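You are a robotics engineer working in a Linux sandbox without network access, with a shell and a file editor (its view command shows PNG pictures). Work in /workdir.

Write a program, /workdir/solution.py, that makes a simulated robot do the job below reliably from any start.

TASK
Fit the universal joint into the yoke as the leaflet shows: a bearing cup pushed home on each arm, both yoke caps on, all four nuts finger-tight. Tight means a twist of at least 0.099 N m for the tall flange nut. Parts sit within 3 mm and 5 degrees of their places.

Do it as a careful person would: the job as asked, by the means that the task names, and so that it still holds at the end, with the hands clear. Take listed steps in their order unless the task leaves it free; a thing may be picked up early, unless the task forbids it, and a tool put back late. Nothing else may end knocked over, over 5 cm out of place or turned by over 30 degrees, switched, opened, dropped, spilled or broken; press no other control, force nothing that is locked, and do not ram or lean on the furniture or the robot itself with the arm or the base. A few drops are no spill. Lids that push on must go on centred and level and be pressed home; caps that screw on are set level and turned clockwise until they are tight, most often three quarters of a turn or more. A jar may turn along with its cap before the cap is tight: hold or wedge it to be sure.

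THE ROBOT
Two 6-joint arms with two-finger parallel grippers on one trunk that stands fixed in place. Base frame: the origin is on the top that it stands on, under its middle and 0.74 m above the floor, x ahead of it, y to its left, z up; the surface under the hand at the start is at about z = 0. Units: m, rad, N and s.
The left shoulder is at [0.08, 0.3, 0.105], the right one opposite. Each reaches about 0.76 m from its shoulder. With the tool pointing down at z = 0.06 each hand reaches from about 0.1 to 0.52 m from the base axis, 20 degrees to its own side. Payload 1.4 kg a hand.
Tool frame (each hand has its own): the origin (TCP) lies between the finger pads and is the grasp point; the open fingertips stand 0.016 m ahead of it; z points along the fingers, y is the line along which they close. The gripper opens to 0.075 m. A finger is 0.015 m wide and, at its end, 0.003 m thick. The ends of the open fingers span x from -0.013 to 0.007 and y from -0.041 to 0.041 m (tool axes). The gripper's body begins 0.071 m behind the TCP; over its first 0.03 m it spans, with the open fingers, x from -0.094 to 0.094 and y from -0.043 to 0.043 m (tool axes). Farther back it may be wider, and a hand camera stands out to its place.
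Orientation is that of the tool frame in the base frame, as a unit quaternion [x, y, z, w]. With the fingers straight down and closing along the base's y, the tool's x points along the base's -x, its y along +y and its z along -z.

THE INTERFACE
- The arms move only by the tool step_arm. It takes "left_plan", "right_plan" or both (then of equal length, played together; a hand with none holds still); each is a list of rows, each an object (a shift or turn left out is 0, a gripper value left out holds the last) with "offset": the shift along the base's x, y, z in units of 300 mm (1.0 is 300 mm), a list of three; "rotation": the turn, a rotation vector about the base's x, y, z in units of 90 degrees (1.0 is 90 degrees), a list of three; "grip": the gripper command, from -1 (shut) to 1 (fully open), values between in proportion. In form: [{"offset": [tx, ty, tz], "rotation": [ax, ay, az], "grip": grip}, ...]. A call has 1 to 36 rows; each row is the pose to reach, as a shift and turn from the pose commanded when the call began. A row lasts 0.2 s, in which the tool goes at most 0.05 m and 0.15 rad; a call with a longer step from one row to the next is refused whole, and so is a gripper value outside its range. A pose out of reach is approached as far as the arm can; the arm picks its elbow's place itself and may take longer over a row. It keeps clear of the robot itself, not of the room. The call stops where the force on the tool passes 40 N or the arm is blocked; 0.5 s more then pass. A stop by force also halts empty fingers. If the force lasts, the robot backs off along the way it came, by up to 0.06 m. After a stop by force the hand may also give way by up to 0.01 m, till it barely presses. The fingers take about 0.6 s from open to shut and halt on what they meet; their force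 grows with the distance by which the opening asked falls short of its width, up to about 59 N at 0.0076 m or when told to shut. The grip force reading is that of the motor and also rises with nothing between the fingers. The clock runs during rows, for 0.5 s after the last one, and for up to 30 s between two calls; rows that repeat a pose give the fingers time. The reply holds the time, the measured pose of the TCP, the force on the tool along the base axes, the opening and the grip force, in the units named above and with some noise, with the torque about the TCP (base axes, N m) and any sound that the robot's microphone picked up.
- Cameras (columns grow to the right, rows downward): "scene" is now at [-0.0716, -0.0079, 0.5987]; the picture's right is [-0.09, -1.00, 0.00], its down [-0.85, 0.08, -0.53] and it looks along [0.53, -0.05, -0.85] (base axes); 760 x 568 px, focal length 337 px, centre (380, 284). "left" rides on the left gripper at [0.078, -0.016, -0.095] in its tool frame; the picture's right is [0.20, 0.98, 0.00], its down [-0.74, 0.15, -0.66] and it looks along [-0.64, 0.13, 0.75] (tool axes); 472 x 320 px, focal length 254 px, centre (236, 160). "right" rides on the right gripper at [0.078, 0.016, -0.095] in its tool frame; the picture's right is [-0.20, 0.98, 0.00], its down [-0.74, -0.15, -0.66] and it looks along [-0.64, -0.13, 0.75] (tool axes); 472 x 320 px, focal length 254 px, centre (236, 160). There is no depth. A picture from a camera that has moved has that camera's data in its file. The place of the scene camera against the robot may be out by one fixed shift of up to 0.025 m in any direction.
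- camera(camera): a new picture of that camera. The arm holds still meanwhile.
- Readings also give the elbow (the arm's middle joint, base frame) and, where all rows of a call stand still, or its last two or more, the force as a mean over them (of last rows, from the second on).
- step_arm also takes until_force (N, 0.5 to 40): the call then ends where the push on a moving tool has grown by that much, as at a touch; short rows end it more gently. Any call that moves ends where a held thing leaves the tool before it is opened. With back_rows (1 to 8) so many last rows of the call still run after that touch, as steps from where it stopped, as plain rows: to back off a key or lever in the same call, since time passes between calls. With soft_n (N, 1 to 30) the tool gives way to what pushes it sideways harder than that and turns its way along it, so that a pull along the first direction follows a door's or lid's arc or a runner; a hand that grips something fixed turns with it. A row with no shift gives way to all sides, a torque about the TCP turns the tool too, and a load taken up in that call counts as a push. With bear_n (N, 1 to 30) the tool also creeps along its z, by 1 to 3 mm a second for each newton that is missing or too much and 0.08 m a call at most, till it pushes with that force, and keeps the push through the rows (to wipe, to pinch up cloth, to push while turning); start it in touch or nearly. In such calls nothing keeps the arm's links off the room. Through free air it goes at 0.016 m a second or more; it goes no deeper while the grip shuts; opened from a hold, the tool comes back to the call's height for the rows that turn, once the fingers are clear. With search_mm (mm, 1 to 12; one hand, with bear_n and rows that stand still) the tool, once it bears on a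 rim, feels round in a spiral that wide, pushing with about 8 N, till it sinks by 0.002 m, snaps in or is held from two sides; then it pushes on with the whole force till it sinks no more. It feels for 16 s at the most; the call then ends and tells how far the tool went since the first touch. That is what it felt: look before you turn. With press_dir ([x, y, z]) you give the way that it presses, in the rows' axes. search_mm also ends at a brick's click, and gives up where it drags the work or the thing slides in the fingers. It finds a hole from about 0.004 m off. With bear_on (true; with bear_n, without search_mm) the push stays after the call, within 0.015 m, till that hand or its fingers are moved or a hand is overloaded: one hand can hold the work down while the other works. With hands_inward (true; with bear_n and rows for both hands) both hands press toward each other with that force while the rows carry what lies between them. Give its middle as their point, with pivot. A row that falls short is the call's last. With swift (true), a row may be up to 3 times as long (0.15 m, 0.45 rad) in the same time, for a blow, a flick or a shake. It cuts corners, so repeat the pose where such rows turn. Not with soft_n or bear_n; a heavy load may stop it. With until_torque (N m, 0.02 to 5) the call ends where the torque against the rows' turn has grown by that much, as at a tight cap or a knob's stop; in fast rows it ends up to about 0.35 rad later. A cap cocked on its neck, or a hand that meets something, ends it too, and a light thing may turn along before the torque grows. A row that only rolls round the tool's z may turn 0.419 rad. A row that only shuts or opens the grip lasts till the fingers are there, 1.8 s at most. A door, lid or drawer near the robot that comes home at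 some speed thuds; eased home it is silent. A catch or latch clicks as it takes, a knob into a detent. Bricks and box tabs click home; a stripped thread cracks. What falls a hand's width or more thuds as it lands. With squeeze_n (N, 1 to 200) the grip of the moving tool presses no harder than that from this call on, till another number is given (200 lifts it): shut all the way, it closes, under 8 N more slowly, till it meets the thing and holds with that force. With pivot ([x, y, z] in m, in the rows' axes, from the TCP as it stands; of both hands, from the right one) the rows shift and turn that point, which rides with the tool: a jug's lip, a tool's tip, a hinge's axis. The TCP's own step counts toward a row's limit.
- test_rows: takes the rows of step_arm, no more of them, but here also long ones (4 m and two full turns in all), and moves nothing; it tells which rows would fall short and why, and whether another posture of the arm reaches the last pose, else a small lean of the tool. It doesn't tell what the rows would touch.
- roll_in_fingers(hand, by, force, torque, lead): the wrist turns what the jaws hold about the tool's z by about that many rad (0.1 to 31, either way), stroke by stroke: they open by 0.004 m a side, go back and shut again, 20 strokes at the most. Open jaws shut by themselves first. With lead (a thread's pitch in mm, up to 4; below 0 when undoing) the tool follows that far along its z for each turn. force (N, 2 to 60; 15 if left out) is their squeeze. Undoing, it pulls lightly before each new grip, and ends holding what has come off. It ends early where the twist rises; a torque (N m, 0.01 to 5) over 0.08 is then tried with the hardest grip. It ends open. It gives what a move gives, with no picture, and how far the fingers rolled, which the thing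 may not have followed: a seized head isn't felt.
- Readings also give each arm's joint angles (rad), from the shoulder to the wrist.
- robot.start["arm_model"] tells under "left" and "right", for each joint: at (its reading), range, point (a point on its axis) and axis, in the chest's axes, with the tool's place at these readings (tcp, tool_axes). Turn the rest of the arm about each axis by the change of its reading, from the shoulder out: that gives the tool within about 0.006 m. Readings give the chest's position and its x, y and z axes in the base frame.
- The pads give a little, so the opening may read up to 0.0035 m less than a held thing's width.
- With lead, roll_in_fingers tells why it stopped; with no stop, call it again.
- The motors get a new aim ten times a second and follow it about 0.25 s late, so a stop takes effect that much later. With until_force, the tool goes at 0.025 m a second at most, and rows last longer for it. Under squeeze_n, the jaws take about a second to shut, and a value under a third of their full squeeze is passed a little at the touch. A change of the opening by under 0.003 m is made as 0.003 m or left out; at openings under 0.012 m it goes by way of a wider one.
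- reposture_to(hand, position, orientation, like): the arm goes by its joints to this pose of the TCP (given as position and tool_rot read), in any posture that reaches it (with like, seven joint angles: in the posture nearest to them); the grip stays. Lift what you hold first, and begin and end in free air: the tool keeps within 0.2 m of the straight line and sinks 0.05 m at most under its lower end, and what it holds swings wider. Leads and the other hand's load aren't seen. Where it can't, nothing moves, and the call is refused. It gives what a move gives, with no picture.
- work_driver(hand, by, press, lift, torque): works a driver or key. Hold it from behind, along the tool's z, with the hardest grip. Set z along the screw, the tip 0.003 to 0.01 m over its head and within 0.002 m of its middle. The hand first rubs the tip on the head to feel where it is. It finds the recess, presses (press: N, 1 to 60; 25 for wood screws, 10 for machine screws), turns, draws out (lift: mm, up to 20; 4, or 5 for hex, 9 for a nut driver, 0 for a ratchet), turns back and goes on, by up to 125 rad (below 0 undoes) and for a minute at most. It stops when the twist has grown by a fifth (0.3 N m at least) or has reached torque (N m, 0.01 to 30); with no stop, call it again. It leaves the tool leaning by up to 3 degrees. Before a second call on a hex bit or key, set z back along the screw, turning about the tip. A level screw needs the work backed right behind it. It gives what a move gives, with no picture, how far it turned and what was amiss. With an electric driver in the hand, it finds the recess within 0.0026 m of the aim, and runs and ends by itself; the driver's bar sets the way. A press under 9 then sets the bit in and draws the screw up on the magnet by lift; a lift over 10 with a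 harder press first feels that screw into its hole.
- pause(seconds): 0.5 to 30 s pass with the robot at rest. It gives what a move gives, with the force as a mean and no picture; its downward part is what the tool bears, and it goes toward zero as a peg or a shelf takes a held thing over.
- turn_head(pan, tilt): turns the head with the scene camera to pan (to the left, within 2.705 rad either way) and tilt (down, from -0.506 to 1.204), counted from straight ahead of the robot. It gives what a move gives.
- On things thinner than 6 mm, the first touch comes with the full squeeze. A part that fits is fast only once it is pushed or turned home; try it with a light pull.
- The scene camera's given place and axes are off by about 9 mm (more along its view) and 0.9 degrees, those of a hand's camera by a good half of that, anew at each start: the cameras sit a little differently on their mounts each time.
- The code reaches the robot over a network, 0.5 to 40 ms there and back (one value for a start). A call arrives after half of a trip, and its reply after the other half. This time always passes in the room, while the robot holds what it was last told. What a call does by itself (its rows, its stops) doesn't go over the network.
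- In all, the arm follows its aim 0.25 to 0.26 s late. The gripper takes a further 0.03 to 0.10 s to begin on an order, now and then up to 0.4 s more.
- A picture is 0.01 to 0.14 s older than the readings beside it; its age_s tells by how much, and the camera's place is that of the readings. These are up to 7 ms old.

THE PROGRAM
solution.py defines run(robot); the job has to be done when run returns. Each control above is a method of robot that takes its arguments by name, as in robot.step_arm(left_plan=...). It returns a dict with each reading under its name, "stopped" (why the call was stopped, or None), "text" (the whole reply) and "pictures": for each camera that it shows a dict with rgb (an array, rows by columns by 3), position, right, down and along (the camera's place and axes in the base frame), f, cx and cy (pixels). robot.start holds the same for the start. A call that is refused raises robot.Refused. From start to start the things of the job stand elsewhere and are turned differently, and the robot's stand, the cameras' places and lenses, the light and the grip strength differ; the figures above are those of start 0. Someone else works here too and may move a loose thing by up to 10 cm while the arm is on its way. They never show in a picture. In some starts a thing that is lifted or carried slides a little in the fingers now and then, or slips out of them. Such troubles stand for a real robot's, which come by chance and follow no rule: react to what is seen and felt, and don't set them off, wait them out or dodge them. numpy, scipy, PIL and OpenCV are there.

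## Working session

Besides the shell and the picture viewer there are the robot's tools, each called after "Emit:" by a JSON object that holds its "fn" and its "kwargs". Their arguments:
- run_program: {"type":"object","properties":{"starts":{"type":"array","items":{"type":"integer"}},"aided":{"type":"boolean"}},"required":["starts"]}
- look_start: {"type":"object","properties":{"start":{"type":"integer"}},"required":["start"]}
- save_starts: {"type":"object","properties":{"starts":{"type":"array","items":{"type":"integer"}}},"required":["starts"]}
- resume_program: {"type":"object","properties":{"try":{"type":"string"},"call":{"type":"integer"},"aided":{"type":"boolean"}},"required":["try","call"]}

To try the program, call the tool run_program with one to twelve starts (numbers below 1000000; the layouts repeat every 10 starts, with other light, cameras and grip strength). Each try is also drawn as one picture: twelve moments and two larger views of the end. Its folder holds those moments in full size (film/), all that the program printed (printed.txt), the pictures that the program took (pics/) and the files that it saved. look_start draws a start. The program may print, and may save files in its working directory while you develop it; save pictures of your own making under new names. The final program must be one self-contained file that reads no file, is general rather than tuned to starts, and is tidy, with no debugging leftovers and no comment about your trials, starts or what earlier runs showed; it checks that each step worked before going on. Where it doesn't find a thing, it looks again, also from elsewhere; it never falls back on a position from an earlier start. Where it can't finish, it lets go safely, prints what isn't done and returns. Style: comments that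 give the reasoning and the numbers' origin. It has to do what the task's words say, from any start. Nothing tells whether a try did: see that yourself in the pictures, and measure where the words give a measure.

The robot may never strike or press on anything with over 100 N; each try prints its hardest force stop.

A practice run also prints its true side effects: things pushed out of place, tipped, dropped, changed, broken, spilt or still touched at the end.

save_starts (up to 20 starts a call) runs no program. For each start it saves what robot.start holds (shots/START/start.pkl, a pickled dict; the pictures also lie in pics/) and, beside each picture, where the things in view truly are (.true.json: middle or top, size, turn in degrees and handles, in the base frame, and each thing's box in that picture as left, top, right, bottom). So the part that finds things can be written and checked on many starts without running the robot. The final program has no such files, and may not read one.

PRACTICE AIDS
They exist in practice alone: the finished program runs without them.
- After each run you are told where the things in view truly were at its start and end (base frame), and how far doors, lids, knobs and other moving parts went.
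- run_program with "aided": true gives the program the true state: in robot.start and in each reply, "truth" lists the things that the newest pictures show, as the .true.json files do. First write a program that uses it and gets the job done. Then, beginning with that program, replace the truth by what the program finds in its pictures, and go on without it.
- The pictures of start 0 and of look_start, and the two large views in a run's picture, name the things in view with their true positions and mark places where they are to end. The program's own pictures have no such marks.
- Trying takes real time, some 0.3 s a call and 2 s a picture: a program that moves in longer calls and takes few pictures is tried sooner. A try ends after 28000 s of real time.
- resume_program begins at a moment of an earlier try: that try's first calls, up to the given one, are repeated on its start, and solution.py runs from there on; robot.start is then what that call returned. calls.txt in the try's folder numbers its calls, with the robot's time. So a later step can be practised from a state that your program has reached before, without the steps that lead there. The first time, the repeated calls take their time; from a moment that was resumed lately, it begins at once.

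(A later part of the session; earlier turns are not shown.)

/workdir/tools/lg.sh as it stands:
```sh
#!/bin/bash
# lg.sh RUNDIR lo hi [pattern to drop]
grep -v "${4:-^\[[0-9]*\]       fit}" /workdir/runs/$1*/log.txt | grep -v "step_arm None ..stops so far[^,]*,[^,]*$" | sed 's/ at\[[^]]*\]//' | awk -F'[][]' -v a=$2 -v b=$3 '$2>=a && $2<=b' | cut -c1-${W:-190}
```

```bash
cd /workdir && cat src/scout.py && cat src/dbg.py && cat tools/lib.py
```

```text
# ---------------------------------------------------------------- finding things

SEARCH_RADIUS = 0.55        # round the yoke; what lies farther off belongs to the next work place


class Scout:
    """Finds things: first from the head, then from close by with a hand's camera."""

    def __init__(self, robot):
        self.link = Link(robot)
        self.hands = [Hand(self.link, side) for side in ("right", "left")]
        self.busy = None            # the hand that is not parked
        self.errand = None          # that hand, and the pose it was last sent to
        self.held = None            # the part in it; its place is the part's pose in the tool's frame
        self.visits = []            # (point, camera's place) of the latest close pictures
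        self.searched = []          # points that were searched in vain from close by
        self.head_error, self.bench, self.room = np.eye(4), None, None

    # ---- from the head

    def head_picture(self, pan):
        self.link.do("turn_head", pan=pan, tilt=1.1)
        return Picture(self.link.do("camera", camera="scene")["pictures"]["scene"])

    def survey(self):
        """Find the yoke, take it to stand level on the bench, and map what is round it."""
        start = self.link.now["pictures"]
        pictures = [Picture(start["scene"]), self.head_picture(0.6), self.head_picture(-0.9)]
        for picture in pictures + [Picture(start[hand.side]) for hand in self.hands]:
            seen = find_yoke(picture)
            if seen is not None:
                break
        else:
            raise Trouble("the yoke is nowhere to be seen")
        yoke = lying_at(seen[:3, 3] * [1, 1, 0], heading(seen[:3, 0]))
        if picture in pictures:
            self.head_error = inverse(picture.told) @ yoke @ inverse(seen) @ picture.told
        self.bench = Bench(yoke)
        self.room = Room(self.hands, self.bench)
        pictures = [self.levelled(picture) for picture in pictures]
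        self.bench.find_leaflet(pictures, self.room.outline())
        self.bench.find_walls(pictures, self.room.outline())
        for picture in pictures[::-1]:
            self.bench.chart(picture)
        for hand in self.hands:
            hand.home = self.room.waiting_posture(hand)
            if size(hand.home - hand.motors) > DEG:
                hand.run([hand.home] * 2)

    def levelled(self, picture):
        """A head picture with its camera put where the yoke shows it to be."""
        yoke, picture.camera = self.bench.yoke, picture.told @ self.head_error
        match = picture.fit(single(YOKE), yoke, yoke, belief([8, 8, 3], [0.2, 0.2, 1]), self.bench.assembly()[1:],
                            reaches=(8, 6, 4, 3, 2, 2))
        if match.share > 0.45:
            picture.camera = yoke @ inverse(match.place) @ picture.camera
        return picture

    def rescan(self, point):
        self.bench.chart(self.levelled(self.head_picture(float(np.clip(heading(point + 0.2 * EX), -1.2, 1.2)))))

    # ---- getting about

    def load(self):
        return self.held and (self.held.kind.shape, self.held.place)

    def carried(self, picture):
        return [(self.held.kind.shape, picture.tool @ self.held.place)] if self.held else []

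    def park(self):
        if self.busy:
            self.room.travel(self.busy, self.busy.from_motors(self.busy.home), OPENING)
        self.busy = None

    def go(self, hand, tool, width=None):
        if hand is not self.busy:
            self.park()
        self.busy, self.errand, hand.play = hand, (hand, tool), np.zeros(6)
        joints = hand.chain.solve(tool)
        if hand.margin(joints) < 0:
            raise Trouble("the place is out of reach")
        self.room.travel(hand, joints, width, self.load())

    def views(self, hand, point, *distances, without=None):
        """Poses to look at a point from, their costs, and where the camera is in each."""
        tools, costs = self.room.views(hand, point, *distances)
        eyes = (tools @ hand.mount)[:, :3, 3]
        costs += 3 * in_the_way(self.bench.assembly(without) + self.bench.leaflet, point, eyes, 0.002)
        way = np.abs(hand.chain.solve(tools) - hand.joints) @ [0.2, 0.1, 0.1, 0.1, 0.1, 0.15]
        return tools, costs + way + 0.5 * (hand is not self.busy) + 0.7 * (not hand.calibrated), eyes

    def calibrate(self, hand):
        """Sight the yoke from postures as unlike as may be, and fit the arm's errors to that."""
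        yoke, tried, sightings, pictures = self.bench.yoke, [], [], []
        other = self.hands[hand is self.hands[0]]
        while len(sightings) < 6 and len(tried) < 12:
            tools, costs, _ = self.views(hand, carry(yoke, 0.04 * EZ), (0.22, 0.26, 0.3))
            if not len(tools):
                break
            joints = hand.chain.solve(tools)
            if tried:
                apart = np.linalg.norm((joints[:, None] - tried) * [2, 1, 1, 1, 1, 0.3], axis=-1)
                costs = 0.4 * costs - apart.min(1)
            tried.append(joints[costs.argmin()])
            self.go(hand, tools[costs.argmin()], OPENING)
            picture = hand.look(mend_mount=len(tried) < 4)
            match = self.bench.sight(picture, yoke, rough=len(sightings) < 3)
            if match.share > 0.5:
                sightings.append((picture.motors, inverse(picture.camera) @ match.place))
                picture.camera = yoke @ inverse(sightings[-1][1])
                pictures.append(picture)
                misses = hand.calibrate(yoke, sightings, other if other.calibrated else None)
        if len(sightings) < 3 or np.median(misses) > 2 * MM:
            raise Trouble(f"the {hand.side} hand gets no clear sight of the yoke")
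        hand.calibrated = True
        if not other.calibrated:
            other.chain.base = other.told_base + hand.chain.base - hand.told_base
        for picture in pictures:
            self.bench.chart(picture)

    def look(self, hand):
        """A hand's picture, tied to the yoke where enough of that shows from close by. Wrong fits stay under 0.6."""
        picture, yoke = hand.look(), self.bench.yoke
        picture.tied = False
        if size(picture.camera[:3, 3] - yoke[:3, 3]) < 0.33:
            expected = picture.tool @ inverse(hand.chain.tool(hand.joints - hand.play)) @ yoke      # by the motors alone
            match = self.bench.sight(picture, expected, self.carried(picture))
            picture.tied = match.share > 0.62 and match.count > 40
            if picture.tied:
                hand.correct(picture, yoke, match.place)
        return picture

    def visit(self, point, without=None, across=None):
        """A close picture of a point from a side that is new, and across a direction; None if no hand gets there."""
        options = []
        for hand in self.hands:
            tools, costs, eyes = self.views(hand, point, without=without)
            for before, eye in self.visits:
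                costs += 2 * (size(before - point) < 0.04) * np.exp(-((eyes - eye) ** 2).sum(1) / 0.1 ** 2)
            if across is not None:
                costs += 3 * (unit(eyes - point) @ across) ** 2
            options += [Choice(cost, hand, place=tool) for cost, tool in zip(costs, tools)]
        best = cheapest(options)
        if best.hand and not best.hand.calibrated:
            self.calibrate(best.hand)
            return self.visit(point, without, across)
        self.visits.append((point, (best.place @ best.hand.mount)[:3, 3] if best.hand else point))
        if best.hand is None:
            return None
        self.go(best.hand, best.place, OPENING)
        return self.look(best.hand)

    # ---- searching

    def doubt(self, points, kind):
        """What speaks against looking at each point: its distance from the yoke, and earlier looks at it or over it."""
        away = np.linalg.norm(points[:, :2] - self.bench.yoke[:2, 3], axis=1)
        before = sum(np.exp(-((points - point)[:, :2] ** 2).sum(1) / 0.03 ** 2) for point in self.searched)
        before = before + 0.7 * self.bench.swept[kind][self.bench.index(points)]
        beside_robot = np.min([segment_distance(points, a, b) - radius for a, b, radius in self.room.frame(self.hands[0])], axis=0)
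        return np.where((away < SEARCH_RADIUS) & (beside_robot > 0), 1.5 * away + before, np.inf)

    def find(self, kind, hint):
        """A loose part of this kind. Each look goes to the likeliest lead; the head looks now and then, as things may be moved."""
        bench = self.bench
        for attempt in range(60):
            if bench.known(kind):
                return min(bench.known(kind), key=lambda thing: size(thing.place[:3, 3] - hint))
            if attempt == 30:
                self.forget(bench.yoke[:3, 3], SEARCH_RADIUS)
            if attempt % 4 == 2:
                self.rescan(hint)
            points, costs = (np.array(column) for column in zip(*bench.glimpses(kind), *bench.hiding_places(kind, hint)))
            self.inspect(points[np.argmin(costs + self.doubt(points, kind))], kind, 0.004 * attempt)
        raise DeadEnd(f"no {kind.name} is to be found")

    def inspect(self, point, kind, allowance=0.0):
        """Chart a close picture and name the blob that is nearest to the point. If that is not the part, try elsewhere in it.

        A nut has few edges and gets little merit. It is sought last, when any small blob of metal is likely to be one.
        """
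        self.searched.append(point)
        try:
            bench, picture = self.bench, self.visit(point)
        except Trouble as trouble:
            return print(f"Looking for a {kind.name}: {trouble}.")
        if picture is None:
            return
        bench.chart(picture)
        blobs = [blob for blob in bench.blobs() if size((blob[0] - point)[:2]) < 0.04]
        middle, labels = min(blobs, key=lambda blob: size(blob[0] - point), default=(point, STAIN))
        bench.enter(bench.identify(picture, middle, kind, allowance + 0.2 * (kind is NUTS and np.any(labels != STAIN))))
        if not bench.known(kind):
            spots = [(score, spot) for score, spot in bench.sweep(picture, kind) if np.isfinite(self.doubt(spot[None], kind)[0])]
            if spots:
                bench.enter(bench.identify(picture, max(spots, key=lambda entry: entry[0])[1]))
        if bench.known(kind):
            self.searched.pop()
        else:
            shown = bench.sample(picture, ~picture.cover(picture.fingers() + bench.assembly() + bench.leaflet, 0.01))
            bench.swept[kind] += shown * bench.near(picture.camera[:3, 3], 0.22)

    def forget(self, point, radius):
        self.searched = [other for other in self.searched if size((other - point)[:2]) > radius]
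        self.bench.forget(point, radius)


# ---- development only: logs, overlays, checkpoints
import time as _time, traceback as _tb, builtins as _bi
class _P(_pk.Pickler):
    def persistent_id(s,o):
        if o is s.robot: return ('robot',)
        if isinstance(o,type) and globals().get(o.__name__) is o and o.__module__==__name__: return ('g',o.__name__)
        if isinstance(o,(Shape,Kind)):
            for k in ('YOKE','SPIDER','CUP','CAP','NUT','CRADLE','LEAFLET','SPIDERS','CUPS','CAPS','NUTS'):
                if globals()[k] is o: return ('g',k)
            for k,v in FINGERS.items():
                if v is o: return ('f',k)
class _U(_pk.Unpickler):
    def persistent_load(s,i): return s.robot if i[0]=='robot' else globals()[i[1]] if i[0]=='g' else FINGERS[i[1]]
CALLS=[0];_F=[None];_T0=_time.time();_cur=[None]
_out=open('log.txt','w')
def log(*a): _bi.print(f'[{CALLS[0]}]',*a,file=_out,flush=True)
def print(*a): log('PRINT',*a); _bi.print(*a)
def keep(f):
    import gzip
    f.link.rgb=f.link.shot=None; pl,f.planner=f.planner,None; pics=f.link.now.pop('pictures',None); cells=f.bench.cells; f.bench.cells=None; lay=f.bench.layers; f.bench.layers=None
    with gzip.open(f'ck_{CALLS[0]:04d}.pkl','wb') as o:
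        p=_P(o);p.robot=f.link.robot;p.dump((CALLS[0],f))
    f.planner=pl; f.bench.cells=cells; f.bench.layers=lay
    if pics: f.link.now['pictures']=pics
def restore(path,robot):
    import gzip
    with gzip.open(path,'rb') as o:
        u=_U(o);u.robot=robot;CALLS[0],f=u.load()
    f.bench.cells=Bench(f.bench.yoke).cells; f.bench.refresh(); _F[0]=f; f.bench.__dict__.setdefault('swept',Bench(f.bench.yoke).swept)
    f.__dict__.setdefault('searched',[]); f.room.__dict__.setdefault('leeway',0.0); f.room.__dict__.setdefault('stoppages',[]); f.room.__dict__.setdefault('chance',np.random.default_rng(0))
    for g in f.goals: g.__dict__.setdefault('rejected',None)
    if f.goals and not f.goals[0].thing: f.goals[0].rejected=next((t for t in f.bench.loose if t.place[2,3]>0.05),None)
    if not hasattr(f.bench,'firm'):
        f.bench.firm=[g.thing for g in f.goals if g.done and g.kind in (CAPS,NUTS)]
        for g in f.goals:
            if g.done and g.kind is CAPS: g.thing.place=g.seat
    return f
def _name(sh): return next((k for k in ('YOKE','SPIDER','CUP','CAP','NUT') if globals()[k] is sh),'fingers')
def _flush():
    c=_cur[0]
    if c is None: return
    n,pic,rgb,fits,tag=c; _cur[0]=None
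    items=[(sh,pic.camera@T) for sh,(T,m) in fits.items()]
    im=draw(pic,items,2,rgb=rgb); cv2.putText(im,f'{n} {tag} '+' '.join(f'{_name(sh)[:3]}{m.share:.2f}' for sh,(T,m) in fits.items()),(3,20),0,0.8,(255,255,0),2)
    cv2.imwrite(f'd{n:04d}.jpg',im[:,:,::-1],[1,88])
_do=Link.do;_tag=['']
def _logged(self,control,**k):
    r=_do(self,control,**k);CALLS[0]+=1
    if control=='camera': self.shot=dict(r['pictures'][k['camera']]); self.rgb=self.shot['rgb']
    else:
        extra=[l for l in r['text'].split('\n') if l and not l.startswith(('left_','right_','chest','head','t:','left joints allow','right joints allow','stops so far'))]
        if extra or r['stopped']: log('   ',control,r['stopped'],extra)
    return r
Link.do=_logged
_look=Hand.look
def _look2(self,*a,**k):
    _flush(); pic=_look(self,*a,**k); _cur[0]=(CALLS[0],pic,self.link.rgb,{},self.side[0]+' '+_tag[0])
    with open(f'p{CALLS[0]:04d}.pkl','wb') as o: _pk.dump(dict(side=self.side,camera=pic.camera,tool=pic.tool,mount=self.mount,width=self.width,tint=pic.bench_tint,truth=self.link.now.get('truth'),motors=pic.motors,shot={**self.link.shot,'rgb':cv2.imencode('.png',self.link.rgb)[1]}),o)
    return pic
Hand.look=_look2
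_fit=Picture.fit
def _fit2(self,pieces,start,expected,*a,**k):
    m=_fit(self,pieces,start,expected,*a,**k); c=_cur[0]
    if c and c[1] is self and pieces[0][0] not in FINGERS.values():
        sh=pieces[0][0]
        if sh not in c[3] or m.share>c[3][sh][1].share: c[3][sh]=(inverse(self.camera)@m.place,m)
        if _tag[0] not in ('inspect','confirm') or sh is YOKE:
            e=AXIS if sh is YOKE else np.eye(4)
            if not(sh is YOKE and _tag[0]=='calibrate'): log(f'      fit {_name(sh)} {m.share:.2f} n{m.count}',g6(expected@e,m.place@e))
    return m
Picture.fit=_fit2
_LAY={0:(0.225,-0.12),1:(0.225,-0.12),2:(0.274,-0.095),3:(0.227,-0.193),4:(0.275,-0.045),5:(0.275,-0.045),7:(0.275,-0.045),8:(0.275,-0.045),6:(0.225,-0.195),9:(0.275,-0.145)}
def _shift(f):
    y=f.bench.yoke[:2,3]; return np.r_[y-min(map(np.array,_LAY.values()),key=lambda p:size(p-y)),0]
def true_near(f,name,p):
    ts=[t for t in f.link.now.get('truth') or [] if t['name'].endswith(name)]
    if not ts: return ''
    t=min(ts,key=lambda t:size(t['centre']+_shift(f)-p))
    return f"truth {fmt((t['centre']+_shift(f)-p)*1e3,0)} y{t['yaw']} t{t['tilt']}"
def yo(T): return p6(inverse(_F[0].bench.yoke)@T)
def _d(x):
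    if isinstance(x,Hand): return x.side
    if isinstance(x,Goal): return x.name
    if isinstance(x,Kind): return x.name
    if isinstance(x,Thing): return f'{x.kind.name}{p6(x.place)} '+true_near(_F[0],x.kind.name,x.place[:3,3])
    if isinstance(x,Choice): return f'Choice({x.cost:.1f} {x.hand and x.hand.side} w={x.width} short={x.short} '+(f'grasp{p6(x.grasp)}' if x.grasp is not None else '')+(f' place{p6(x.place)}' if x.place is not None else '')+')'
    if isinstance(x,np.ndarray): return p6(x) if x.shape==(4,4) else fmt(x*1e3) if x.size<=12 else 'array'
    if isinstance(x,float): return f'{x:.4f}'
    return '' if isinstance(x,(Picture,list)) or x is None else str(x)
def trace(cls,name,tag=False,after=None,before=None,args=True):
    old=getattr(cls,name)
    def new(self,*a,**k):
        t=_time.process_time(); was=_tag[0]
        if before: before(self,*a)
        if tag: _tag[0]=name; log(f'> {name}',*map(_d,a),f't={_F[0].link.now["t"]} real={_time.time()-_T0:.0f}')
        try: r=old(self,*a,**k)
        finally: _tag[0]=was
        if not tag: log(f'   {name}',*(map(_d,a) if args else ()),'->',_d(r),f'({_time.process_time()-t:.1f}s)',after(self,r,*a) if after else '')
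        elif after: log(f'< {name}',after(self,r,*a))
        return r
    setattr(cls,name,new)
def _state(h,*a): return f'at{p6(h.place)} w={h.width*1e3:.1f} g={h.reading("gripper_force")} F={h.reading("ft_force")} M={h.reading("torque")}'
def _map(f,*a): cv2.imwrite(f'm{CALLS[0]:04d}.png',mapimg(f.bench)[0:660,50:950,::-1]); return ''
for _n in ('pick','put','finish'): trace(Fitter,_n,True,before=lambda f,*a:keep(f))
for _n in ('shove','insert','put_down','push','screw','check','visit','rescan','park','achieve','line_up'): trace(Fitter,_n,True)
trace(Fitter,'work_in',True,after=lambda f,r,*a:_d(r))
trace(Fitter,'survey',True,after=lambda f,r:_map(f)+p6(f.bench.yoke)+' leaflet '+' '.join(p6(T) for _,T in f.bench.leaflet))
trace(Fitter,'inspect',True,after=_map);trace(Fitter,'confirm',True)
trace(Fitter,'calibrate',True,after=lambda f,r,h:_map(f)+f'errors {fmt(h.errors/DEG)} base {fmt((h.chain.base-h.told_base)*1e3)} true {fmt(_shift(f)*1e3)} mount {g6(h.told_mount,h.mount)} {h.mount_share:.2f}')
trace(Bench,'identify');trace(Planner,'shove');trace(Planner,'put',args=False);trace(Fitter,'find')
_pp=Planner.pick
def _pp2(s,t,place=None):
    r=_pp(s,t,place)
    if place is None and t in s.room.bench.loose: log('   pick',_d(t),'->',_d(r))
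    return r
Planner.pick=_pp2
def _merit(cls,name,fn):
    old=getattr(cls,name)
    def new(*a,**k):
        r=old(*a,**k); fn(r,*a); return r
    setattr(cls,name,new)
_merit(Bench,'locate',lambda r,*a:_tag[0]=='pick' and log(f'      locate merit {r[0]:.2f}'))
_merit(Picture,'shows_through',lambda r,pic,sh,T,others:log(f'      through {r:.2f} score {pic.slide(pic.template(single(sh),T,others),0)[0]:.2f} along {abs(unit((T-pic.camera)[:3,3])@_F[0].way_out):.2f}'))
trace(Fitter,'relocate',args=False,after=lambda f,r,pic,t,*a:true_near(f,t.kind.name,r[:3,3]))
def _rel(f,T): return fmt(((T-f.seat)[:3,3]@f.seat[:3,:3])*1e3)
trace(Fitter,'watch',args=False,after=lambda f,r:f'{"" if r.tied else "UNTIED "}held{g6(f.taken,f.held.place)} off seat{_rel(f,r.tool@f.held.place)} '+true_near(f,f.held.kind.name,(r.tool@f.held.place)[:3,3]))
trace(Fitter,'measure',args=False,after=lambda f,r,*a:('' if r is None else f'off seat{_rel(f,r)} ')+true_near(f,f.goal.kind.name,(f.seat if r is None else r)[:3,3]))
trace(Hand,'glide',args=False,after=lambda h,r,*a:f'miss{g6(a[-1],h.place)} '+_state(h))
trace(Hand,'open_to',after=_state);trace(Hand,'press',args=False,after=lambda h,r,*a:f'{size(a[1]):.1f}N miss{g6(a[0],h.place)} '+_state(h))
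trace(Room,'travel',args=False,after=lambda s,r,h,q,*a:f'{h.side} miss{g6(h.chain.tool(q),h.place)} q={fmt(h.joints/DEG,0)} '+_state(h))
_run0=Hand.run
def _run2(h,*a,**k):
    q=h.joints; r=_run0(h,*a,**k)
    if 'until_torque' in k: log(f'   turn {r} by {(h.joints[5]-q[5])/DEG:.0f}',_state(h))
    return r
Hand.run=_run2
_init=Fitter.__init__
def _init2(f,robot):
    if RESUME: f.__dict__.update(restore(RESUME,robot).__dict__); f.link.now.update(robot.start)
    else: _init(f,robot)
    _F[0]=f
Fitter.__init__=_init2
_achieve=Fitter.achieve
def _achieve2(f,g):
    if f.goals.index(g)>=UNTIL: raise Trouble('enough')
    _achieve(f,g)
Fitter.achieve=_achieve2
_run=run
def run(robot):
    try: _run(robot)
    except Exception: print(_tb.format_exc())
    _flush(); log('end t',_F[0].link.now['t'],f'real {_time.time()-_T0:.0f} cpu {_time.process_time():.0f}')
exec(open('/workdir/tools/env.py').read())
from PIL import Image
def rundir(n):
    r=str(n).split('_'); return glob.glob(f'/workdir/runs/{int(r[0]):03d}_start'+(r[1] if r[1:] else '*'))[0]
def shot(d,n,side=None):
    f=glob.glob(f'{d}/pics/{n:03d}_{side or "*"}.png')[0]; j=json.load(open(f[:-4]+'.json')); j['rgb']=np.array(Image.open(f).convert('RGB')); return j
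def handpic(d,n):
    m=pickle.load(open(f'{d}/p{n:04d}.pkl','rb')); m['shot']['rgb']=cv2.imdecode(m['shot']['rgb'],1); p=Picture(m['shot'],m['tint']); p.rgb=m['shot']['rgb']; p.motors=m['motors']; p.camera=m['camera']; p.tool=m['tool']
    p.in_front=[(FINGERS[s],inverse(m['mount'])@pose(s*m['width']/2*EY)) for s in (1,-1)]; p.meta=m; return p
import gzip
class _R: Refused=KeyError
class _U(pickle.Unpickler):
    def persistent_load(s,i): return _R() if i[0]=='robot' else globals()[i[1]] if i[0]=='g' else FINGERS[i[1]]
def ck(d,n):
    _,f=_U(gzip.open(f'{d}/ck_{n:04d}.pkl')).load(); f.bench.cells=Bench(f.bench.yoke).cells; f.bench.refresh(); f.bench.__dict__.setdefault('swept',Bench(f.bench.yoke).swept); [g.__dict__.setdefault('rejected',None) for g in f.goals]; f.__dict__.setdefault('searched',[]); f.room.__dict__.setdefault('leeway',0.0); f.room.__dict__.setdefault('stoppages',[]); f.room.__dict__.setdefault('chance',np.random.default_rng(0)); return f
def parts(room,hand,joints,width,load=None,without=None):
    self=room
    hinges, _, tools = hand.chain.hinges(np.reshape(joints, (-1, 6)))
    centres, radii = hand.balls(joints, width); skin = finger_points(width)
    if load: skin = np.vstack([skin, carry(load[1], load[0].corners[::1 + len(load[0].corners) // 60])])
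    points = np.concatenate([carry_each(tools, skin), centres], 1); radii = np.r_[np.zeros(len(skin)), radii]
    rm = self.bench.distance(points.reshape(-1, 3), without).reshape(points.shape[:2]) - radii
    some = np.r_[0:len(skin):5, len(skin):len(radii) - 4]
    own = [segment_distance(points[:, some], a, b) - radius - radii[some] for a, b, radius in self.frame(hand)]
    some, shoulder, elbow = some[:-7], hinges[:, 1, None], hinges[:, 2, None]
    own += [segment_distance(points[:, some], shoulder, end) - radius - radii[some] for end, radius in ((shoulder, 0.053), (elbow, 0.038))]
    other = self.hands[hand is self.hands[0]]
    (theirs,), their_radii = other.balls(other.from_motors(other.home))
    other_arm = np.linalg.norm(centres[:, :, None] - theirs, axis=-1) - radii[len(skin):, None] - their_radii
    return np.array([rm[:,:len(skin)].min(1),rm[:,len(skin):].min(1), other_arm.min((1, 2))] + [distance.min(1) for distance in own]).T*1e3
PARTS='fingers body other foot knuckle mast Rplate Rpost Lplate Lpost shoulder upper'
def why(f,th,spare=SPARE,top=8):
    print(PARTS)
    for h in f.hands:
        G=th.kind.grasps; holds=(th.place@th.kind.symmetries@G.poses[:,None]); W=np.broadcast_to(G.widths[:,None],holds.shape[:2]).ravel(); holds=holds.reshape(-1,4,4)
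        q=h.chain.solve(holds); q2=h.chain.solve(HOVER@holds); ok=(np.minimum(h.margin(q),h.margin(q2))>0.05)&(holds[:,2,2]<-0.45)&(abs(holds[:,2,1])<0.55); rows=[]
        for w in np.unique(W):
            s=ok&(W==w)
            if s.any(): rows+=list(zip(np.minimum(parts(f.room,h,q[s],min(w+spare,OPENING),without=th),parts(f.room,h,q2[s],min(w+spare,OPENING),without=th)),q[s],W[s]))
        rows.sort(key=lambda r:-r[0].min()); print(h.side,len(rows))
        for c,qq,w in rows[:top]: print('  ',fmt(c,0),fmt(qq/DEG,0),w)
```

```bash
cd /workdir && cat src/arm.py
```

```text
# ---------------------------------------------------------------- arms

MOVING = [0, 1, 3, 4, 5, 6]     # the third of the seven joints listed is a dummy
UPRIGHT = np.array([0, 0, 0, 0, math.pi / 2, 0])    # the joints' readings with the arm straight up
LIMIT_BERTH = 0.05              # rad kept from a joint's end: the arm's aim lies about that far off
SPRINGS = np.array([350, 350, 350, 11, 13, 8.0])    # N m a joint gives per rad that it lags
OPENING = 0.075


class Trouble(Exception):
    """A step did not go as planned."""


class NoRoom(Trouble):
    """A step was not begun, since no pose for it keeps clear of all things."""


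class DeadEnd(Exception):
    """Trying again would not help."""


def chained(points, axes, angles):
    """How each link of a chain moves when its joints turn by these angles."""
    cross, angles = np.cross(np.eye(3), axes[:, None]), np.asarray(angles)[..., None, None]
    turns = np.eye(3) + np.sin(angles) * cross + (1 - np.cos(angles)) * (cross @ cross)
    moves = np.zeros(turns.shape[:-2] + (4, 4))
    moves[..., :3, :3], moves[..., 3, 3] = turns, 1
    moves[..., :3, 3] = points - (turns @ points[..., None])[..., 0]
    for k in range(1, len(axes)):
        moves[..., k, :, :] = moves[..., k - 1, :, :] @ moves[..., k, :, :]
    return moves


class Chain:
    """An arm's geometry, from the robot's own description. All methods take many postures at once.

    Angles count from the upright arm. That lies in one plane, and its last two axes meet in the wrist.
    """

    AXES = np.array([EZ, EY, EY, EY, EX, EZ])

    def __init__(self, model, chest):
        points, axes = np.array(model["point"])[MOVING] + chest, unit(np.array(model["axis"])[MOVING])
        moves = chained(points, axes, UPRIGHT - np.array(model["at"])[MOVING])
        self.signs = np.sign(((moves[:, :3, :3] @ axes[..., None])[..., 0] * self.AXES).sum(1))
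        self.limits = np.sort(self.angles(np.array(model["range"]).T), axis=0)
        self.limits[0, 2] = 0.35        # at 0.24 rad the arm is straight, and small moves take the elbow far
        self.base = points[0] * [1, 1, 0]
        self.points = (np.array([carry(*pair) for pair in zip(moves, points)]) - self.base) * [1, 0, 1]
        self.points[4:] = self.points[5, 0], 0, self.points[4, 2]
        self.tip = pose((carry(moves[5], np.add(model["tcp"], chest)) - self.base) * [1, 0, 1])

    def angles(self, readings):
        return (np.asarray(readings)[..., MOVING] - UPRIGHT) * self.signs

    def hinges(self, joints):
        """A point of each joint's axis, the axes, and the tool's pose."""
        moves = chained(self.points, self.AXES, joints)
        moves[..., :3, 3] += self.base
        turns = moves[..., :3, :3]
        return ((turns @ self.points[..., None])[..., 0] + moves[..., :3, 3], (turns @ self.AXES[..., None])[..., 0],
                moves[..., 5, :, :] @ self.tip)

    def tool(self, joints):
        return self.hinges(joints)[2]

    def planar(self):
        """Shoulder, upper arm, forearm and wrist link as complex numbers z + ix: a pitch multiplies them."""
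        flat = self.points[1:5, 2] + 1j * self.points[1:5, 0]
        return flat[0], np.diff(flat)

    def levers(self, joints):
        """The moment of a unit weight at the wrist about each joint."""
        outward = (self.planar()[1] * np.exp(1j * np.cumsum(joints[..., 1:4], axis=-1))).imag
        levers = np.zeros(joints.shape)
        levers[..., 1:4] = np.cumsum(outward[..., ::-1], axis=-1)[..., ::-1]
        return levers

    def solve(self, places):
        """Joints for these tool poses, with the elbow up; NaN where the arm is too short."""
        places = np.asarray(places)
        axes = places[..., :3, :3]
        wrist = places[..., :3, 3] + axes @ (self.points[5] - self.tip[:3, 3]) - self.base
        bearing = np.arctan2(wrist[..., 1], wrist[..., 0])
        cos, sin = np.cos(bearing), np.sin(bearing)
        normal = cos[..., None] * axes[..., 1, :] - sin[..., None] * axes[..., 0, :]    # the plane's, in tool axes
        pitch = np.arctan2(cos * axes[..., 0, 2] + sin * axes[..., 1, 2], axes[..., 2, 2])
        root, (upper, fore, last) = self.planar()
        span = wrist[..., 2] + 1j * np.hypot(wrist[..., 0], wrist[..., 1]) - root - last * np.exp(1j * pitch)
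        with np.errstate(invalid="ignore"):
            elbow = np.arccos((abs(span) ** 2 - abs(upper) ** 2 - abs(fore) ** 2) / (2 * abs(upper * fore)))
            elbow -= np.angle(fore / upper)
            shoulder = np.angle(span / (upper + fore * np.exp(1j * elbow)))
            return np.stack([bearing, shoulder, elbow, wrap(pitch - shoulder - elbow),
                             -np.arcsin(normal[..., 2]), np.arctan2(normal[..., 0], normal[..., 1])], -1)


class Link:
    """The robot, and its newest readings."""

    def __init__(self, robot):
        self.robot, self.now = robot, dict(robot.start)

    def do(self, control, **arguments):
        try:
            reply = getattr(self.robot, control)(**arguments)
        except self.robot.Refused as refusal:
            raise Trouble(f"{control} was refused: {refusal}") from None
        self.now.update(reply)
        return reply


class Hand:
    """One arm with its gripper and camera. Poses in and out are true ones, not the motors' readings."""

    def __init__(self, link, side):
        self.link, self.side = link, side
        self.chain = Chain(link.now["arm_model"][side], np.array(link.now["chest position"]))
        self.told_base = self.chain.base
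        self.errors = np.zeros(12)      # each joint's offset, and its sag for each metre of lever
        self.play = np.zeros(6)         # what the last sighting showed beyond that, in the joints
        self.calibrated = False
        self.bench_tint = None
        self.grip, self.aim = 1.0, self.motors
        self.home = self.motors         # where it waits; at the start it stands clear of everything
        picture = Picture(link.now["pictures"][side])
        self.told_mount = inverse(self.read) @ picture.told
        self.mount, self.mount_share = self.told_mount, 0.6
        self.find_fingers(picture)

    def reading(self, name):
        return self.link.now[f"{self.side}_{name}"]

    @property
    def width(self):
        return self.reading("grip_width")

    @property
    def read(self):
        return pose(self.reading("position") + self.chain.base - self.told_base,
                    Rotation.from_quat(self.reading("tool_rot")).as_matrix())

    @property
    def motors(self):
        """The tool's pose is read more finely than the joints, so the joints are reckoned from it."""
        rough, fine = self.chain.angles(self.reading("joint angles")), self.chain.solve(self.read)
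        return fine if np.abs(fine - rough).max() < 0.05 else rough

    def bend(self, joints, errors=None):
        errors = self.errors if errors is None else errors
        return errors[:6] + errors[6:12] * self.chain.levers(joints)

    def from_motors(self, motors):
        return motors + self.bend(motors) + self.play

    def to_motors(self, joints):
        return joints - self.play - self.bend(joints - self.errors[:6])

    @property
    def joints(self):
        return self.from_motors(self.motors)

    @property
    def place(self):
        return self.chain.tool(self.joints)

    def margin(self, joints):
        """How far the motors stay from their limits; far below 0 where there is no posture."""
        with np.errstate(invalid="ignore"):
            motors = self.to_motors(joints)
        room = np.minimum(motors - self.chain.limits[0], self.chain.limits[1] - motors).min(-1)
        return np.nan_to_num(room, nan=-9.0)

    # ---- seeing

    def fingers(self):
        return [(FINGERS[side], pose(side * self.width / 2 * EY)) for side in (1, -1)]

    def find_fingers(self, picture):
        """The fingers are in every picture: where they show tells how the camera truly sits."""
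        picture = picture.seen_from(self.told_mount)
        starts = [pose(self.told_mount[:3, 2] * depth * MM) for depth in range(-12, 13, 4)]
        for _, start in picture.search(self.fingers(), starts, 26, level=False)[:4]:
            match = picture.fit(self.fingers(), start, np.eye(4), belief(4, 0.3), reaches=(6, 4, 3, 2, 2))
            if match.share > self.mount_share:
                self.mount, self.mount_share = inverse(match.place) @ self.told_mount, match.share

    def look(self, mend_mount=False):
        picture = Picture(self.link.do("camera", camera=self.side)["pictures"][self.side], self.bench_tint)
        if mend_mount:
            self.find_fingers(picture)
        self.bench_tint = picture.bench_tint
        picture.motors, picture.tool = self.motors, self.place
        picture.camera = picture.tool @ self.mount
        picture.in_front = [(shape, inverse(self.mount) @ T) for shape, T in self.fingers()]
        return picture

    def calibrate(self, target, sightings, known=None):
        """Fit the joints' errors and the base's place to sightings of a known pose.

        Each sighting is (motors, that pose in the camera's frame). Gives how far each is then off.
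        A hand that is known already tells where the trunk stands.
        """
        motors, seen = (np.array(column) for column in zip(*sightings))
        self.chain.base = self.told_base + (known.chain.base - known.told_base if known else 0)
        # Offsets of a few degrees, sag of about one, a camera known to a millimetre, and the
        # scene camera's error, which all places on the bench have in common.
        spreads = np.r_[np.full(12, 3 * DEG), np.full(3, 0.7 * MM), np.full(3, 0.3 * DEG), np.full(2, 0.003 if known else 0.015)]

        def misses(scaled):
            x = scaled * spreads
            places = self.chain.tool(motors + self.bend(motors, x)) @ nudged(self.mount, x[12:18]) @ seen
            shifts = places[:, :3, 3] + np.r_[x[18:], 0] - target[:3, 3]
            turns = turn_vector(places[:, :3, :3] @ target[:3, :3].T)
            return np.r_[shifts.ravel() / (0.6 * MM), turns.ravel() / (0.3 * DEG), scaled]

        fitted = least_squares(misses, np.zeros(20), loss="soft_l1", f_scale=2)
        x = fitted.x * spreads
        self.errors, self.play, self.chain.base = x[:12], np.zeros(6), self.chain.base + np.r_[x[18:], 0]
        return np.linalg.norm(fitted.fun[:3 * len(motors)].reshape(-1, 3), axis=1) * 0.6 * MM

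    def correct(self, picture, true, seen):
        """A fixed thing at its true pose showed as if at another: the hand is off by the difference."""
        shift = true @ inverse(seen)
        picture.tool, picture.camera = shift @ picture.tool, shift @ picture.camera
        joints = self.chain.solve(picture.tool)
        if np.isfinite(joints).all():
            self.play = joints - picture.motors - self.bend(picture.motors)

    # ---- its own room

    def body(self, width):
        """The gripper, the wrist and the camera as balls in the tool's frame: x, y, z, radius."""
        camera, stalk = self.mount[:3, 3] - 0.009 * self.mount[:3, 2], np.array([-0.014, 0, -0.125])
        groups = [(grid((-82, -44, -4), (-31, 0, 31), [-70]) * MM, 14),
                  (grid([-90], (-38, 0, 38), [-59]) * MM, 6.5),
                  (grid((-62, -30, -2), np.array([-1, 1]) * (width / 2 / MM + 14), [-60]) * MM, 13),
                  (grid([-44], [0], (-100, -135, -170, -205)) * MM, 36),
                  (np.linspace(stalk, camera, 4)[1:3], 11), ([camera], 20)]
        return np.vstack([np.c_[points, np.full(len(points), radius * MM)] for points, radius in groups])

    def balls(self, joints, width=OPENING):
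        """For each posture the centres of the hand's balls, then 7 of the forearm, then 4 of the upper arm; and radii.

        The forearm runs 60 mm beside the elbow, and the housing of the wrist's motor stands out by 110 mm.
        """
        points, axes, tools = self.chain.hinges(np.reshape(joints, (-1, 6)))
        body, (_, shoulder, elbow, end, wrist, _) = self.body(width), points.swapaxes(0, 1)
        corner = elbow + 0.17 * (end - elbow) - 0.2 * np.cross(axes[:, 2], end - elbow)
        links = [*(wrist - out * axes[:, 4] for out in (0.04, 0.083)), *np.linspace(corner, end, 5), *np.linspace(shoulder, elbow, 6)[2:]]
        return (np.concatenate([carry_each(tools, body[:, :3]), np.stack(links, 1)], 1),
                np.r_[body[:, 3], 0.032, 0.032, np.full(9, 0.043)])

    # ---- moving

    def aimed(self, pressing=True):
        return self.from_motors(self.aim) if pressing else self.joints

    def run(self, path, width=None, pressing=False, **options):
        """Send rows through these postures; gives why the move ended early, or None.

        Rows count from the arm's own aim, which lies a little off where it stands. In free air that
        lag is kept, so each move takes out the miss of the one before. While pressing it must not
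        add up, so then the rows count from the posture that was last aimed at.
        """
        if width is not None:
            self.grip = float(np.clip(2 * width / OPENING - 1, -1, 1))
        stations = [self.aim if pressing else self.motors]
        for motors in self.to_motors(np.array(path)):       # a row may go 0.05 m and 0.15 rad at most
            step = gap(*self.chain.tool([stations[-1], motors]))
            turning = max(size(step[3:]), np.abs(motors - stations[-1])[[0, 5]].sum())
            count = 1 + int(max(size(step[:3]) / 0.044, turning / (0.4 if options.get("swift") else 0.14)))
            stations += list(np.linspace(stations[-1], motors, count + 1)[1:])
        for first in range(0, len(stations) - 1, 36):
            here, *places = self.chain.tool(stations[first:first + 37])
            rows = [{"offset": (step[:3] / 0.3).tolist(), "rotation": (step[3:] / (math.pi / 2)).tolist(),
                     "grip": self.grip} for step in (gap(here, there).round(7) for there in places)]
            reply = self.link.do("step_arm", **{self.side + "_plan": rows}, **options)
            ending = reply["stopped"] or ("out of reach" if "out of reach" in reply["text"] else None)
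            if ending:
                self.aim = self.motors
                return ending
        self.aim = stations[-1]
        return None

    def glide(self, *places, pace=0.012, rest=2, pressing=False, **options):
        """Go on straight lines through the poses, so far in a row, and rest for some rows."""
        poses, last = [], self.chain.tool(self.aimed(pressing))
        for place in places:
            step = gap(last, place)
            count = max(1, math.ceil(size(step[:3]) / pace), math.ceil(size(step[3:]) / 0.135))
            poses += [nudged(last, step * (k + 1) / count) for k in range(count)]
            last = place
        path = self.chain.solve(poses)
        if self.margin(path).min() < -0.02:
            raise Trouble("a straight move is out of reach")
        return self.run(list(path) + [path[-1]] * rest, pressing=pressing, **options)

    def roll(self, place):
        """Roll to a pose near by, the way round that the last joint allows, with the TCP on a straight line."""
        ends = np.array([self.joints, self.chain.solve(place)])
        tools = self.chain.tool(np.linspace(*ends, 2 + int(np.abs(ends[1] - ends[0])[[0, 5]].sum() / 0.33)))
        tools[:, :3, 3] = np.linspace(*tools[[0, -1], :3, 3], len(tools))
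        return self.run([*self.chain.solve(tools[1:]), ends[1], ends[1]], swift=True)

    def open_to(self, width, **options):
        return self.run([self.aimed()], width, pressing=True, **options)

    def press(self, place, force, sway=np.zeros((2, 3)), pressing=True):
        """Go to a pose and press with the fingertips: aim beyond it by what each joint's spring needs for its share.

        On the way the hand goes round an ellipse with the two half-axes of sway, which swells and dies away.
        """
        joints = self.chain.solve(place)
        if self.margin(joints) < -0.02:
            return "out of reach"
        points, axes, _ = self.chain.hinges(joints)
        aim = joints + np.cross(axes, carry(place, FINGER_SKIN[0] * EZ) - points) @ force / SPRINGS
        shares = np.linspace(0, 1, 21 if sway.any() else 6)[1:, None]
        offsets = np.c_[np.sin(5 * math.pi * shares), np.cos(5 * math.pi * shares)] @ sway * np.clip(5 * (1 - shares), 0, 1)
        swaying = np.nan_to_num(self.chain.solve([pose(offset) @ place for offset in offsets]) - joints)
        start = self.aimed(pressing)
        return self.run(list(start + np.minimum(1.3 * shares, 1) * (aim - start) + swaying) + [aim], pressing=pressing)
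```

```bash
cd /workdir && for s in 048_start60 048_start70 047_start50; do echo == $s; grep "PRINT\|> achieve" runs/$s/log.txt | cut -c1-160; done
```

```text
== 048_start60
[6] > achieve the spider t=9.7 real=20
[70] > achieve the cup of the first saddle t=135.8 real=292
[124] PRINT Working on the cup of the first saddle: the cup did not come down as it should.
[125] PRINT Working on the cup of the first saddle: the cup has slipped out of the fingers.
[180] > achieve the cup of the second saddle t=376.8 real=799
[233] > achieve the cup of the first free arm t=484.8 real=1031
[298] > achieve the cup of the second free arm t=634.0 real=1363
[354] > achieve the cup of the first saddle t=760.2 real=1643
[356] > achieve the cup of the second saddle t=762.9 real=1649
[358] > achieve the cup of the first free arm t=765.7 real=1655
[360] > achieve the first cap t=768.1 real=1660
[395] > achieve the second cap t=822.4 real=1774
[440] > achieve the first nut t=891.2 real=1950
[442] PRINT Working on the first nut: there is no way to take the nut.
[593] > achieve the second nut t=1174.1 real=2491
[745] > achieve the third nut t=1413.3 real=2999
[762] PRINT Working on the third nut: the nut is no longer where it was.
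[903] > achieve the fourth nut t=1678.7 real=3691
[921] PRINT Working on the fourth nut: there is no way to put the nut anywhere.
[922] PRINT Working on the fourth nut: there is no way to put the nut anywhere.
[923] PRINT Working on the fourth nut: there is no way to put the nut anywhere.
[924] PRINT Working on the fourth nut: there is no way to put the nut anywhere.
[925] PRINT Working on the fourth nut: there is no way to put the nut anywhere.
[926] PRINT Working on the fourth nut: there is no way to put the nut anywhere.
[927] PRINT Working on the fourth nut: there is no way to put the nut anywhere.
[928] PRINT Working on the fourth nut: there is no way to put the nut anywhere.
[929] PRINT Working on the fourth nut: there is no way to put the nut anywhere.
[930] PRINT Working on the fourth nut: there is no way to put the nut anywhere.
[931] PRINT Working on the fourth nut: there is no way to put the nut anywhere.
[932] PRINT Working on the fourth nut: there is no way to put the nut anywhere.
[933] PRINT Working on the fourth nut: there is no way to put the nut anywhere.
[934] PRINT Working on the fourth nut: there is no way to put the nut anywhere.
[935] PRINT Working on the fourth nut: there is no way to put the nut anywhere.
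[936] PRINT Working on the fourth nut: there is no way to put the nut anywhere.
[936] PRINT Stopped: the fourth nut takes too many steps.
[937] PRINT Clearing up: there is no way to put the nut anywhere.
[938] PRINT Clearing up: there is no way to put the nut anywhere.
[939] PRINT Clearing up: there is no way to put the nut anywhere.
[940] PRINT Clearing up: there is no way to put the nut anywhere.
[941] PRINT Clearing up: there is no way to put the nut anywhere.
[942] PRINT Clearing up: there is no way to put the nut anywhere.
[942] PRINT Not done: the fourth nut.
== 048_start70
[6] > achieve the spider t=9.5 real=21
[58] > achieve the cup of the first saddle t=117.7 real=240
[106] > achieve the cup of the second saddle t=199.7 real=411
[155] > achieve the cup of the first free arm t=306.1 real=646
[205] > achieve the cup of the second free arm t=411.4 real=848
[251] > achieve the cup of the first saddle t=507.0 real=1055
[253] > achieve the cup of the second saddle t=509.4 real=1061
[255] > achieve the cup of the first free arm t=512.3 real=1066
[257] > achieve the first cap t=514.7 real=1072
[298] > achieve the second cap t=572.9 real=1203
[343] > achieve the first nut t=647.8 real=1376
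[345] PRINT Working on the first nut: there is no way to take the nut.
[481] > achieve the second nut t=898.8 real=1856
[612] > achieve the third nut t=1118.4 real=2263
[618] PRINT Working on the third nut: the nut is no longer where it was.
[643] PRINT Working on the third nut: the nut is no longer where it was.
[780] > achieve the fourth nut t=1452.9 real=2931
[940] > achieve the cup of the first free arm t=1743.6 real=3675
[943] > achieve the cup of the second free arm t=1747.7 real=3680
[946] PRINT The joint is fitted and the nuts are tight.
== 047_start50
[6] > achieve the spider t=10.2 real=18
[52] > achieve the cup of the first saddle t=97.5 real=174
[135] > achieve the cup of the second saddle t=249.3 real=483
[189] > achieve the cup of the first free arm t=345.3 real=662
[245] > achieve the cup of the second free arm t=443.5 real=834
[296] > achieve the cup of the first saddle t=549.5 real=1035
[309] > achieve the cup of the second saddle t=575.4 real=1074
[311] > achieve the cup of the first free arm t=577.6 real=1078
[313] > achieve the first cap t=581.1 real=1084
[358] > achieve the second cap t=648.0 real=1206
[433] > achieve the first nut t=775.5 real=1480
[558] > achieve the second nut t=987.3 real=1810
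[697] > achieve the third nut t=1222.7 real=2183
[833] > achieve the fourth nut t=1448.5 real=2518
[839] PRINT Working on the fourth nut: there is no way to take the nut.
[841] PRINT Working on the fourth nut: there is no way to take the nut.
[844] PRINT Working on the fourth nut: there is no way to take the nut.
[908] PRINT Looking for a nut: there is no clear way.
[924] PRINT Working on the fourth nut: there is no way to take the nut.
[1106] > achieve the cup of the first free arm t=2213.2 real=3752
[1109] > achieve the cup of the second free arm t=2217.4 real=3756
[1112] PRINT The joint is fitted and the nuts are tight.
```

```bash
cd /workdir && W=220 tools/lg.sh 048_start60 745 775 | grep -v "fit YOKE\|fit NUT" | head -70; ls runs/048_start60/m07*.png runs/048_start60/m09*.png
```

```text
[745] > achieve the third nut t=1413.3 real=2999
[745] > pick t=1413.3 real=3000
[745] > inspect [63.8 -65.6 8.0] nut 0.0000 t=1413.3 real=3000
[745] > visit [63.8 -65.6 8.0] t=1413.3 real=3000
[746]    open_to 0.0750 ->  (0.0s) w=74.7 g=0.0 F=[-0.4, 0.3, 0.1] M=[0.01, -0.04, 0.0]
[747]    travel ->  (0.2s) right miss[0.2 -0.4 -0.6 -0.0 0.4 0.2] q=[100 -34 139 55 3 -81] w=74.7 g=0.0 F=[-0.4, 2.0, 1.9] M=[-0.09, 0.04, 0.08]
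[748]    identify  [58.9 -64.5 8.0] nut 0.2000 -> nut[62.0 -65.6 7.9 82.5 -43.5 -12.0] truth [2 -7 -1] y145.0 t90 (2.0s) 
[748] < inspect 
[748]    find nut [219.8 -130.1 0.0] -> nut[62.0 -65.6 7.9 82.5 -43.5 -12.0] truth [2 -7 -1] y145.0 t90 (2.8s) 
[748]    pick nut[62.0 -65.6 7.9 82.5 -43.5 -12.0] truth [2 -7 -1] y145.0 t90 -> Choice(7.4 left w=0.013000000000000001 short=None grasp[6.3 10.9 5.0 90.7 52.4 -90.7])
[748]    shove nut[62.0 -65.6 7.9 82.5 -43.5 -12.0] truth [2 -7 -1] y145.0 t90 Choice(7.4 left w=0.013000000000000001 short=None grasp[6.3 10.9 5.0 90.7 52.4 -90.7]) -> Choice(7.4 left w=0.013000000000000001 short=None g
[748] > park t=1418.9 real=3013
[749]    travel ->  (0.2s) right miss[0.3 -1.6 1.6 -0.5 0.4 0.1] q=[-21 26 61 82 -1 -3] w=74.7 g=0.1 F=[-4.8, 1.8, -3.8] M=[-0.08, -0.01, 0.02]
[750]    open_to 0.0270 ->  (0.0s) w=27.0 g=0.1 F=[0.9, -0.4, 0.5] M=[-0.01, 0.0, -0.01]
[751]    travel ->  (0.3s) left miss[0.8 -0.2 0.5 0.0 -0.1 0.1] q=[-90 39 70 80 6 35] w=27.0 g=0.1 F=[-0.2, 5.7, -1.3] M=[0.0, -0.07, -0.01]
[752] > confirm  nut[62.0 -65.6 7.9 82.5 -43.5 -12.0] truth [2 -7 -1] y145.0 t90 t=1437.2 real=3039
[752]    identify  [62.0 -65.6 7.9] ->  (1.9s) 
[752]       locate merit 1.00
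[752]    relocate -> [61.2 -69.8 9.7 81.7 -45.1 -13.5] (0.1s) truth [3 -3 -3] y145.0 t90
[753]    glide ->  (0.0s) miss[-1.6 0.6 0.9 0.0 0.0 0.1] w=27.0 g=0.1 F=[0.3, -0.2, 1.6] M=[0.0, -0.01, 0.06]
[754]       locate merit 1.00
[754]    relocate -> [61.7 -69.7 10.5 82.0 -44.3 -12.7] (0.3s) truth [2 -3 -4] y145.0 t90
[755]    glide ->  (0.0s) miss[0.2 0.1 0.2 0.2 0.0 -0.4] w=27.0 g=0.0 F=[-0.6, 3.2, 1.0] M=[0.02, -0.02, 0.01]
[756]       locate merit 0.99
[756]    relocate -> [63.6 -69.6 10.0 82.3 -43.6 -11.9] (0.3s) truth [0 -4 -3] y145.0 t90
[757]    glide ->  (0.0s) miss[-0.7 0.2 -1.5 -0.2 0.5 -0.0] w=26.6 g=0.1 F=[-1.7, -6.0, 3.0] M=[-0.04, -0.05, -0.08]
[758]       locate merit 0.99
[758]    relocate -> [64.0 -69.5 10.5 82.1 -44.0 -12.3] (0.2s) truth [-0 -4 -3] y145.0 t90
[759]    glide ->  (0.0s) miss[0.4 -0.5 -1.3 -0.2 0.1 0.2] w=27.0 g=0.0 F=[-0.9, 1.3, -1.4] M=[-0.04, 0.04, 0.01]
[760]       locate merit 0.92
[760]    relocate -> [63.6 -69.7 10.5 82.0 -44.3 -12.5] (0.2s) truth [0 -3 -4] y145.0 t90
[761]    glide ->  (0.0s) miss[-0.2 -0.8 1.6 -0.2 -0.1 0.2] w=27.0 g=0.0 F=[0.1, 4.8, -0.5] M=[-0.01, 0.02, 0.03]
[762]       locate merit 0.37
[762] PRINT Working on the third nut: the nut is no longer where it was.
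[762] > pick t=1446.9 real=3061
[762] > inspect [374.8 -60.0 8.0] nut 0.0000 t=1446.9 real=3061
[762] > visit [374.8 -60.0 8.0] t=1446.9 real=3061
[764]    open_to 0.0750 ->  (0.0s) w=74.7 g=0.0 F=[0.3, -3.3, 0.1] M=[0.02, 0.01, 0.0]
[765]    travel ->  (0.8s) left miss[0.5 -1.9 1.1 -0.5 0.0 0.2] q=[-59 34 69 63 -15 43] w=74.7 g=0.0 F=[-3.8, 7.8, -1.8] M=[-0.05, 0.01, -0.02]
[766]    identify  [381.5 -54.2 8.0] nut 0.2000 -> nut[380.4 -52.7 6.5 0.0 0.0 -2.5] truth [-1 -1 0] y90.0 t0 (1.4s) 
[766] < inspect 
[766]    find nut [63.6 -69.7 0.0] -> nut[380.4 -52.7 6.5 0.0 0.0 -2.5] truth [-1 -1 0] y90.0 t0 (3.0s) 
[766]    pick nut[380.4 -52.7 6.5 0.0 0.0 -2.5] truth [-1 -1 0] y90.0 t0 -> Choice(0.7 right w=0.013000000000000001 short=None grasp[-1.6 -2.8 14.2 -76.4 132.3 20.5])
[766] > park t=1455.0 real=3076
[767]    travel ->  (0.5s) left miss[1.6 1.5 0.6 0.9 0.4 0.0] q=[9 -20 73 87 -1 1] w=74.7 g=0.1 F=[1.8, -0.2, 0.8] M=[0.05, -0.01, -0.01]
[768]    open_to 0.0270 ->  (0.0s) w=34.8 g=0.0 F=[-6.6, 1.8, -3.9] M=[-0.03, -0.05, -0.01]
[769]    travel ->  (0.2s) right miss[-0.1 -0.9 -1.3 -0.3 0.4 -0.6] q=[35 17 103 32 -11 -19] w=27.0 g=0.1 F=[1.1, 0.4, -1.0] M=[-0.05, 0.06, -0.06]
[770] > confirm  nut[380.4 -52.7 6.5 0.0 0.0 -2.5] truth [-1 -1 0] y90.0 t0 t=1468.3 real=3098
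[770]    identify  [380.4 -52.7 6.5] -> nut[375.2 -60.1 6.5 0.0 0.0 -0.9] truth [5 6 0] y90.0 t0 (1.5s) 
[770]       locate merit 1.37
[770]    relocate -> [375.3 -60.0 -0.1 0.0 0.0 -1.8] (0.1s) truth [5 6 7] y90.0 t0
[770] > pick t=1468.3 real=3100
[770]    find nut [63.6 -69.7 0.0] -> nut[375.3 -60.0 6.5 0.0 0.0 -1.8] truth [5 6 0] y90.0 t0 (0.0s) 
[770]    pick nut[375.3 -60.0 6.5 0.0 0.0 -1.8] truth [5 6 0] y90.0 t0 -> Choice(0.7 right w=0.013000000000000001 short=None grasp[-0.5 -0.9 14.5 -81.0 140.4 14.3])
[771]    travel ->  (0.1s) right miss[0.3 2.2 1.7 0.9 -0.3 0.2] q=[36 22 93 45 -8 -21] w=27.0 g=0.0 F=[-3.9, -3.7, -2.1] M=[0.06, -0.01, -0.04]
[772] > confirm  nut[375.3 -60.0 6.5 0.0 0.0 -1.8] truth [5 6 0] y90.0 t0 t=1471.5 real=3108
[772]    identify  [375.3 -60.0 6.5] -> nut[374.8 -61.1 6.5 0.0 0.0 -0.8] truth [5 7 0] y90.0 t0 (1.4s) 
[772]       locate merit 1.39
[772]    relocate -> [374.8 -61.1 -0.1 0.1 0.0 0.2] (0.1s) truth [5 7 7] y90.0 t0
[773]    glide ->  (0.0s) miss[-0.8 -0.5 1.5 -0.5 -0.1 0.1] w=27.0 g=0.1 F=[1.2, -0.2, 1.3] M=[-0.02, 0.08, -0.02]
[774]       locate merit 1.46
[774]    relocate -> [375.9 -59.7 -2.7 0.1 0.0 0.7] (0.2s) truth [4 6 10] y90.0 t0
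[775]    glide ->  (0.0s) miss[0.2 -0.8 0.2 -0.1 -0.2 -0.2] w=27.0 g=0.1 F=[0.5, -0.7, 1.8] M=[-0.06, 0.0, -0.05]
runs/048_start60/m0748.png
runs/048_start60/m0766.png
runs/048_start60/m0906.png
runs/048_start60/m0908.png
```

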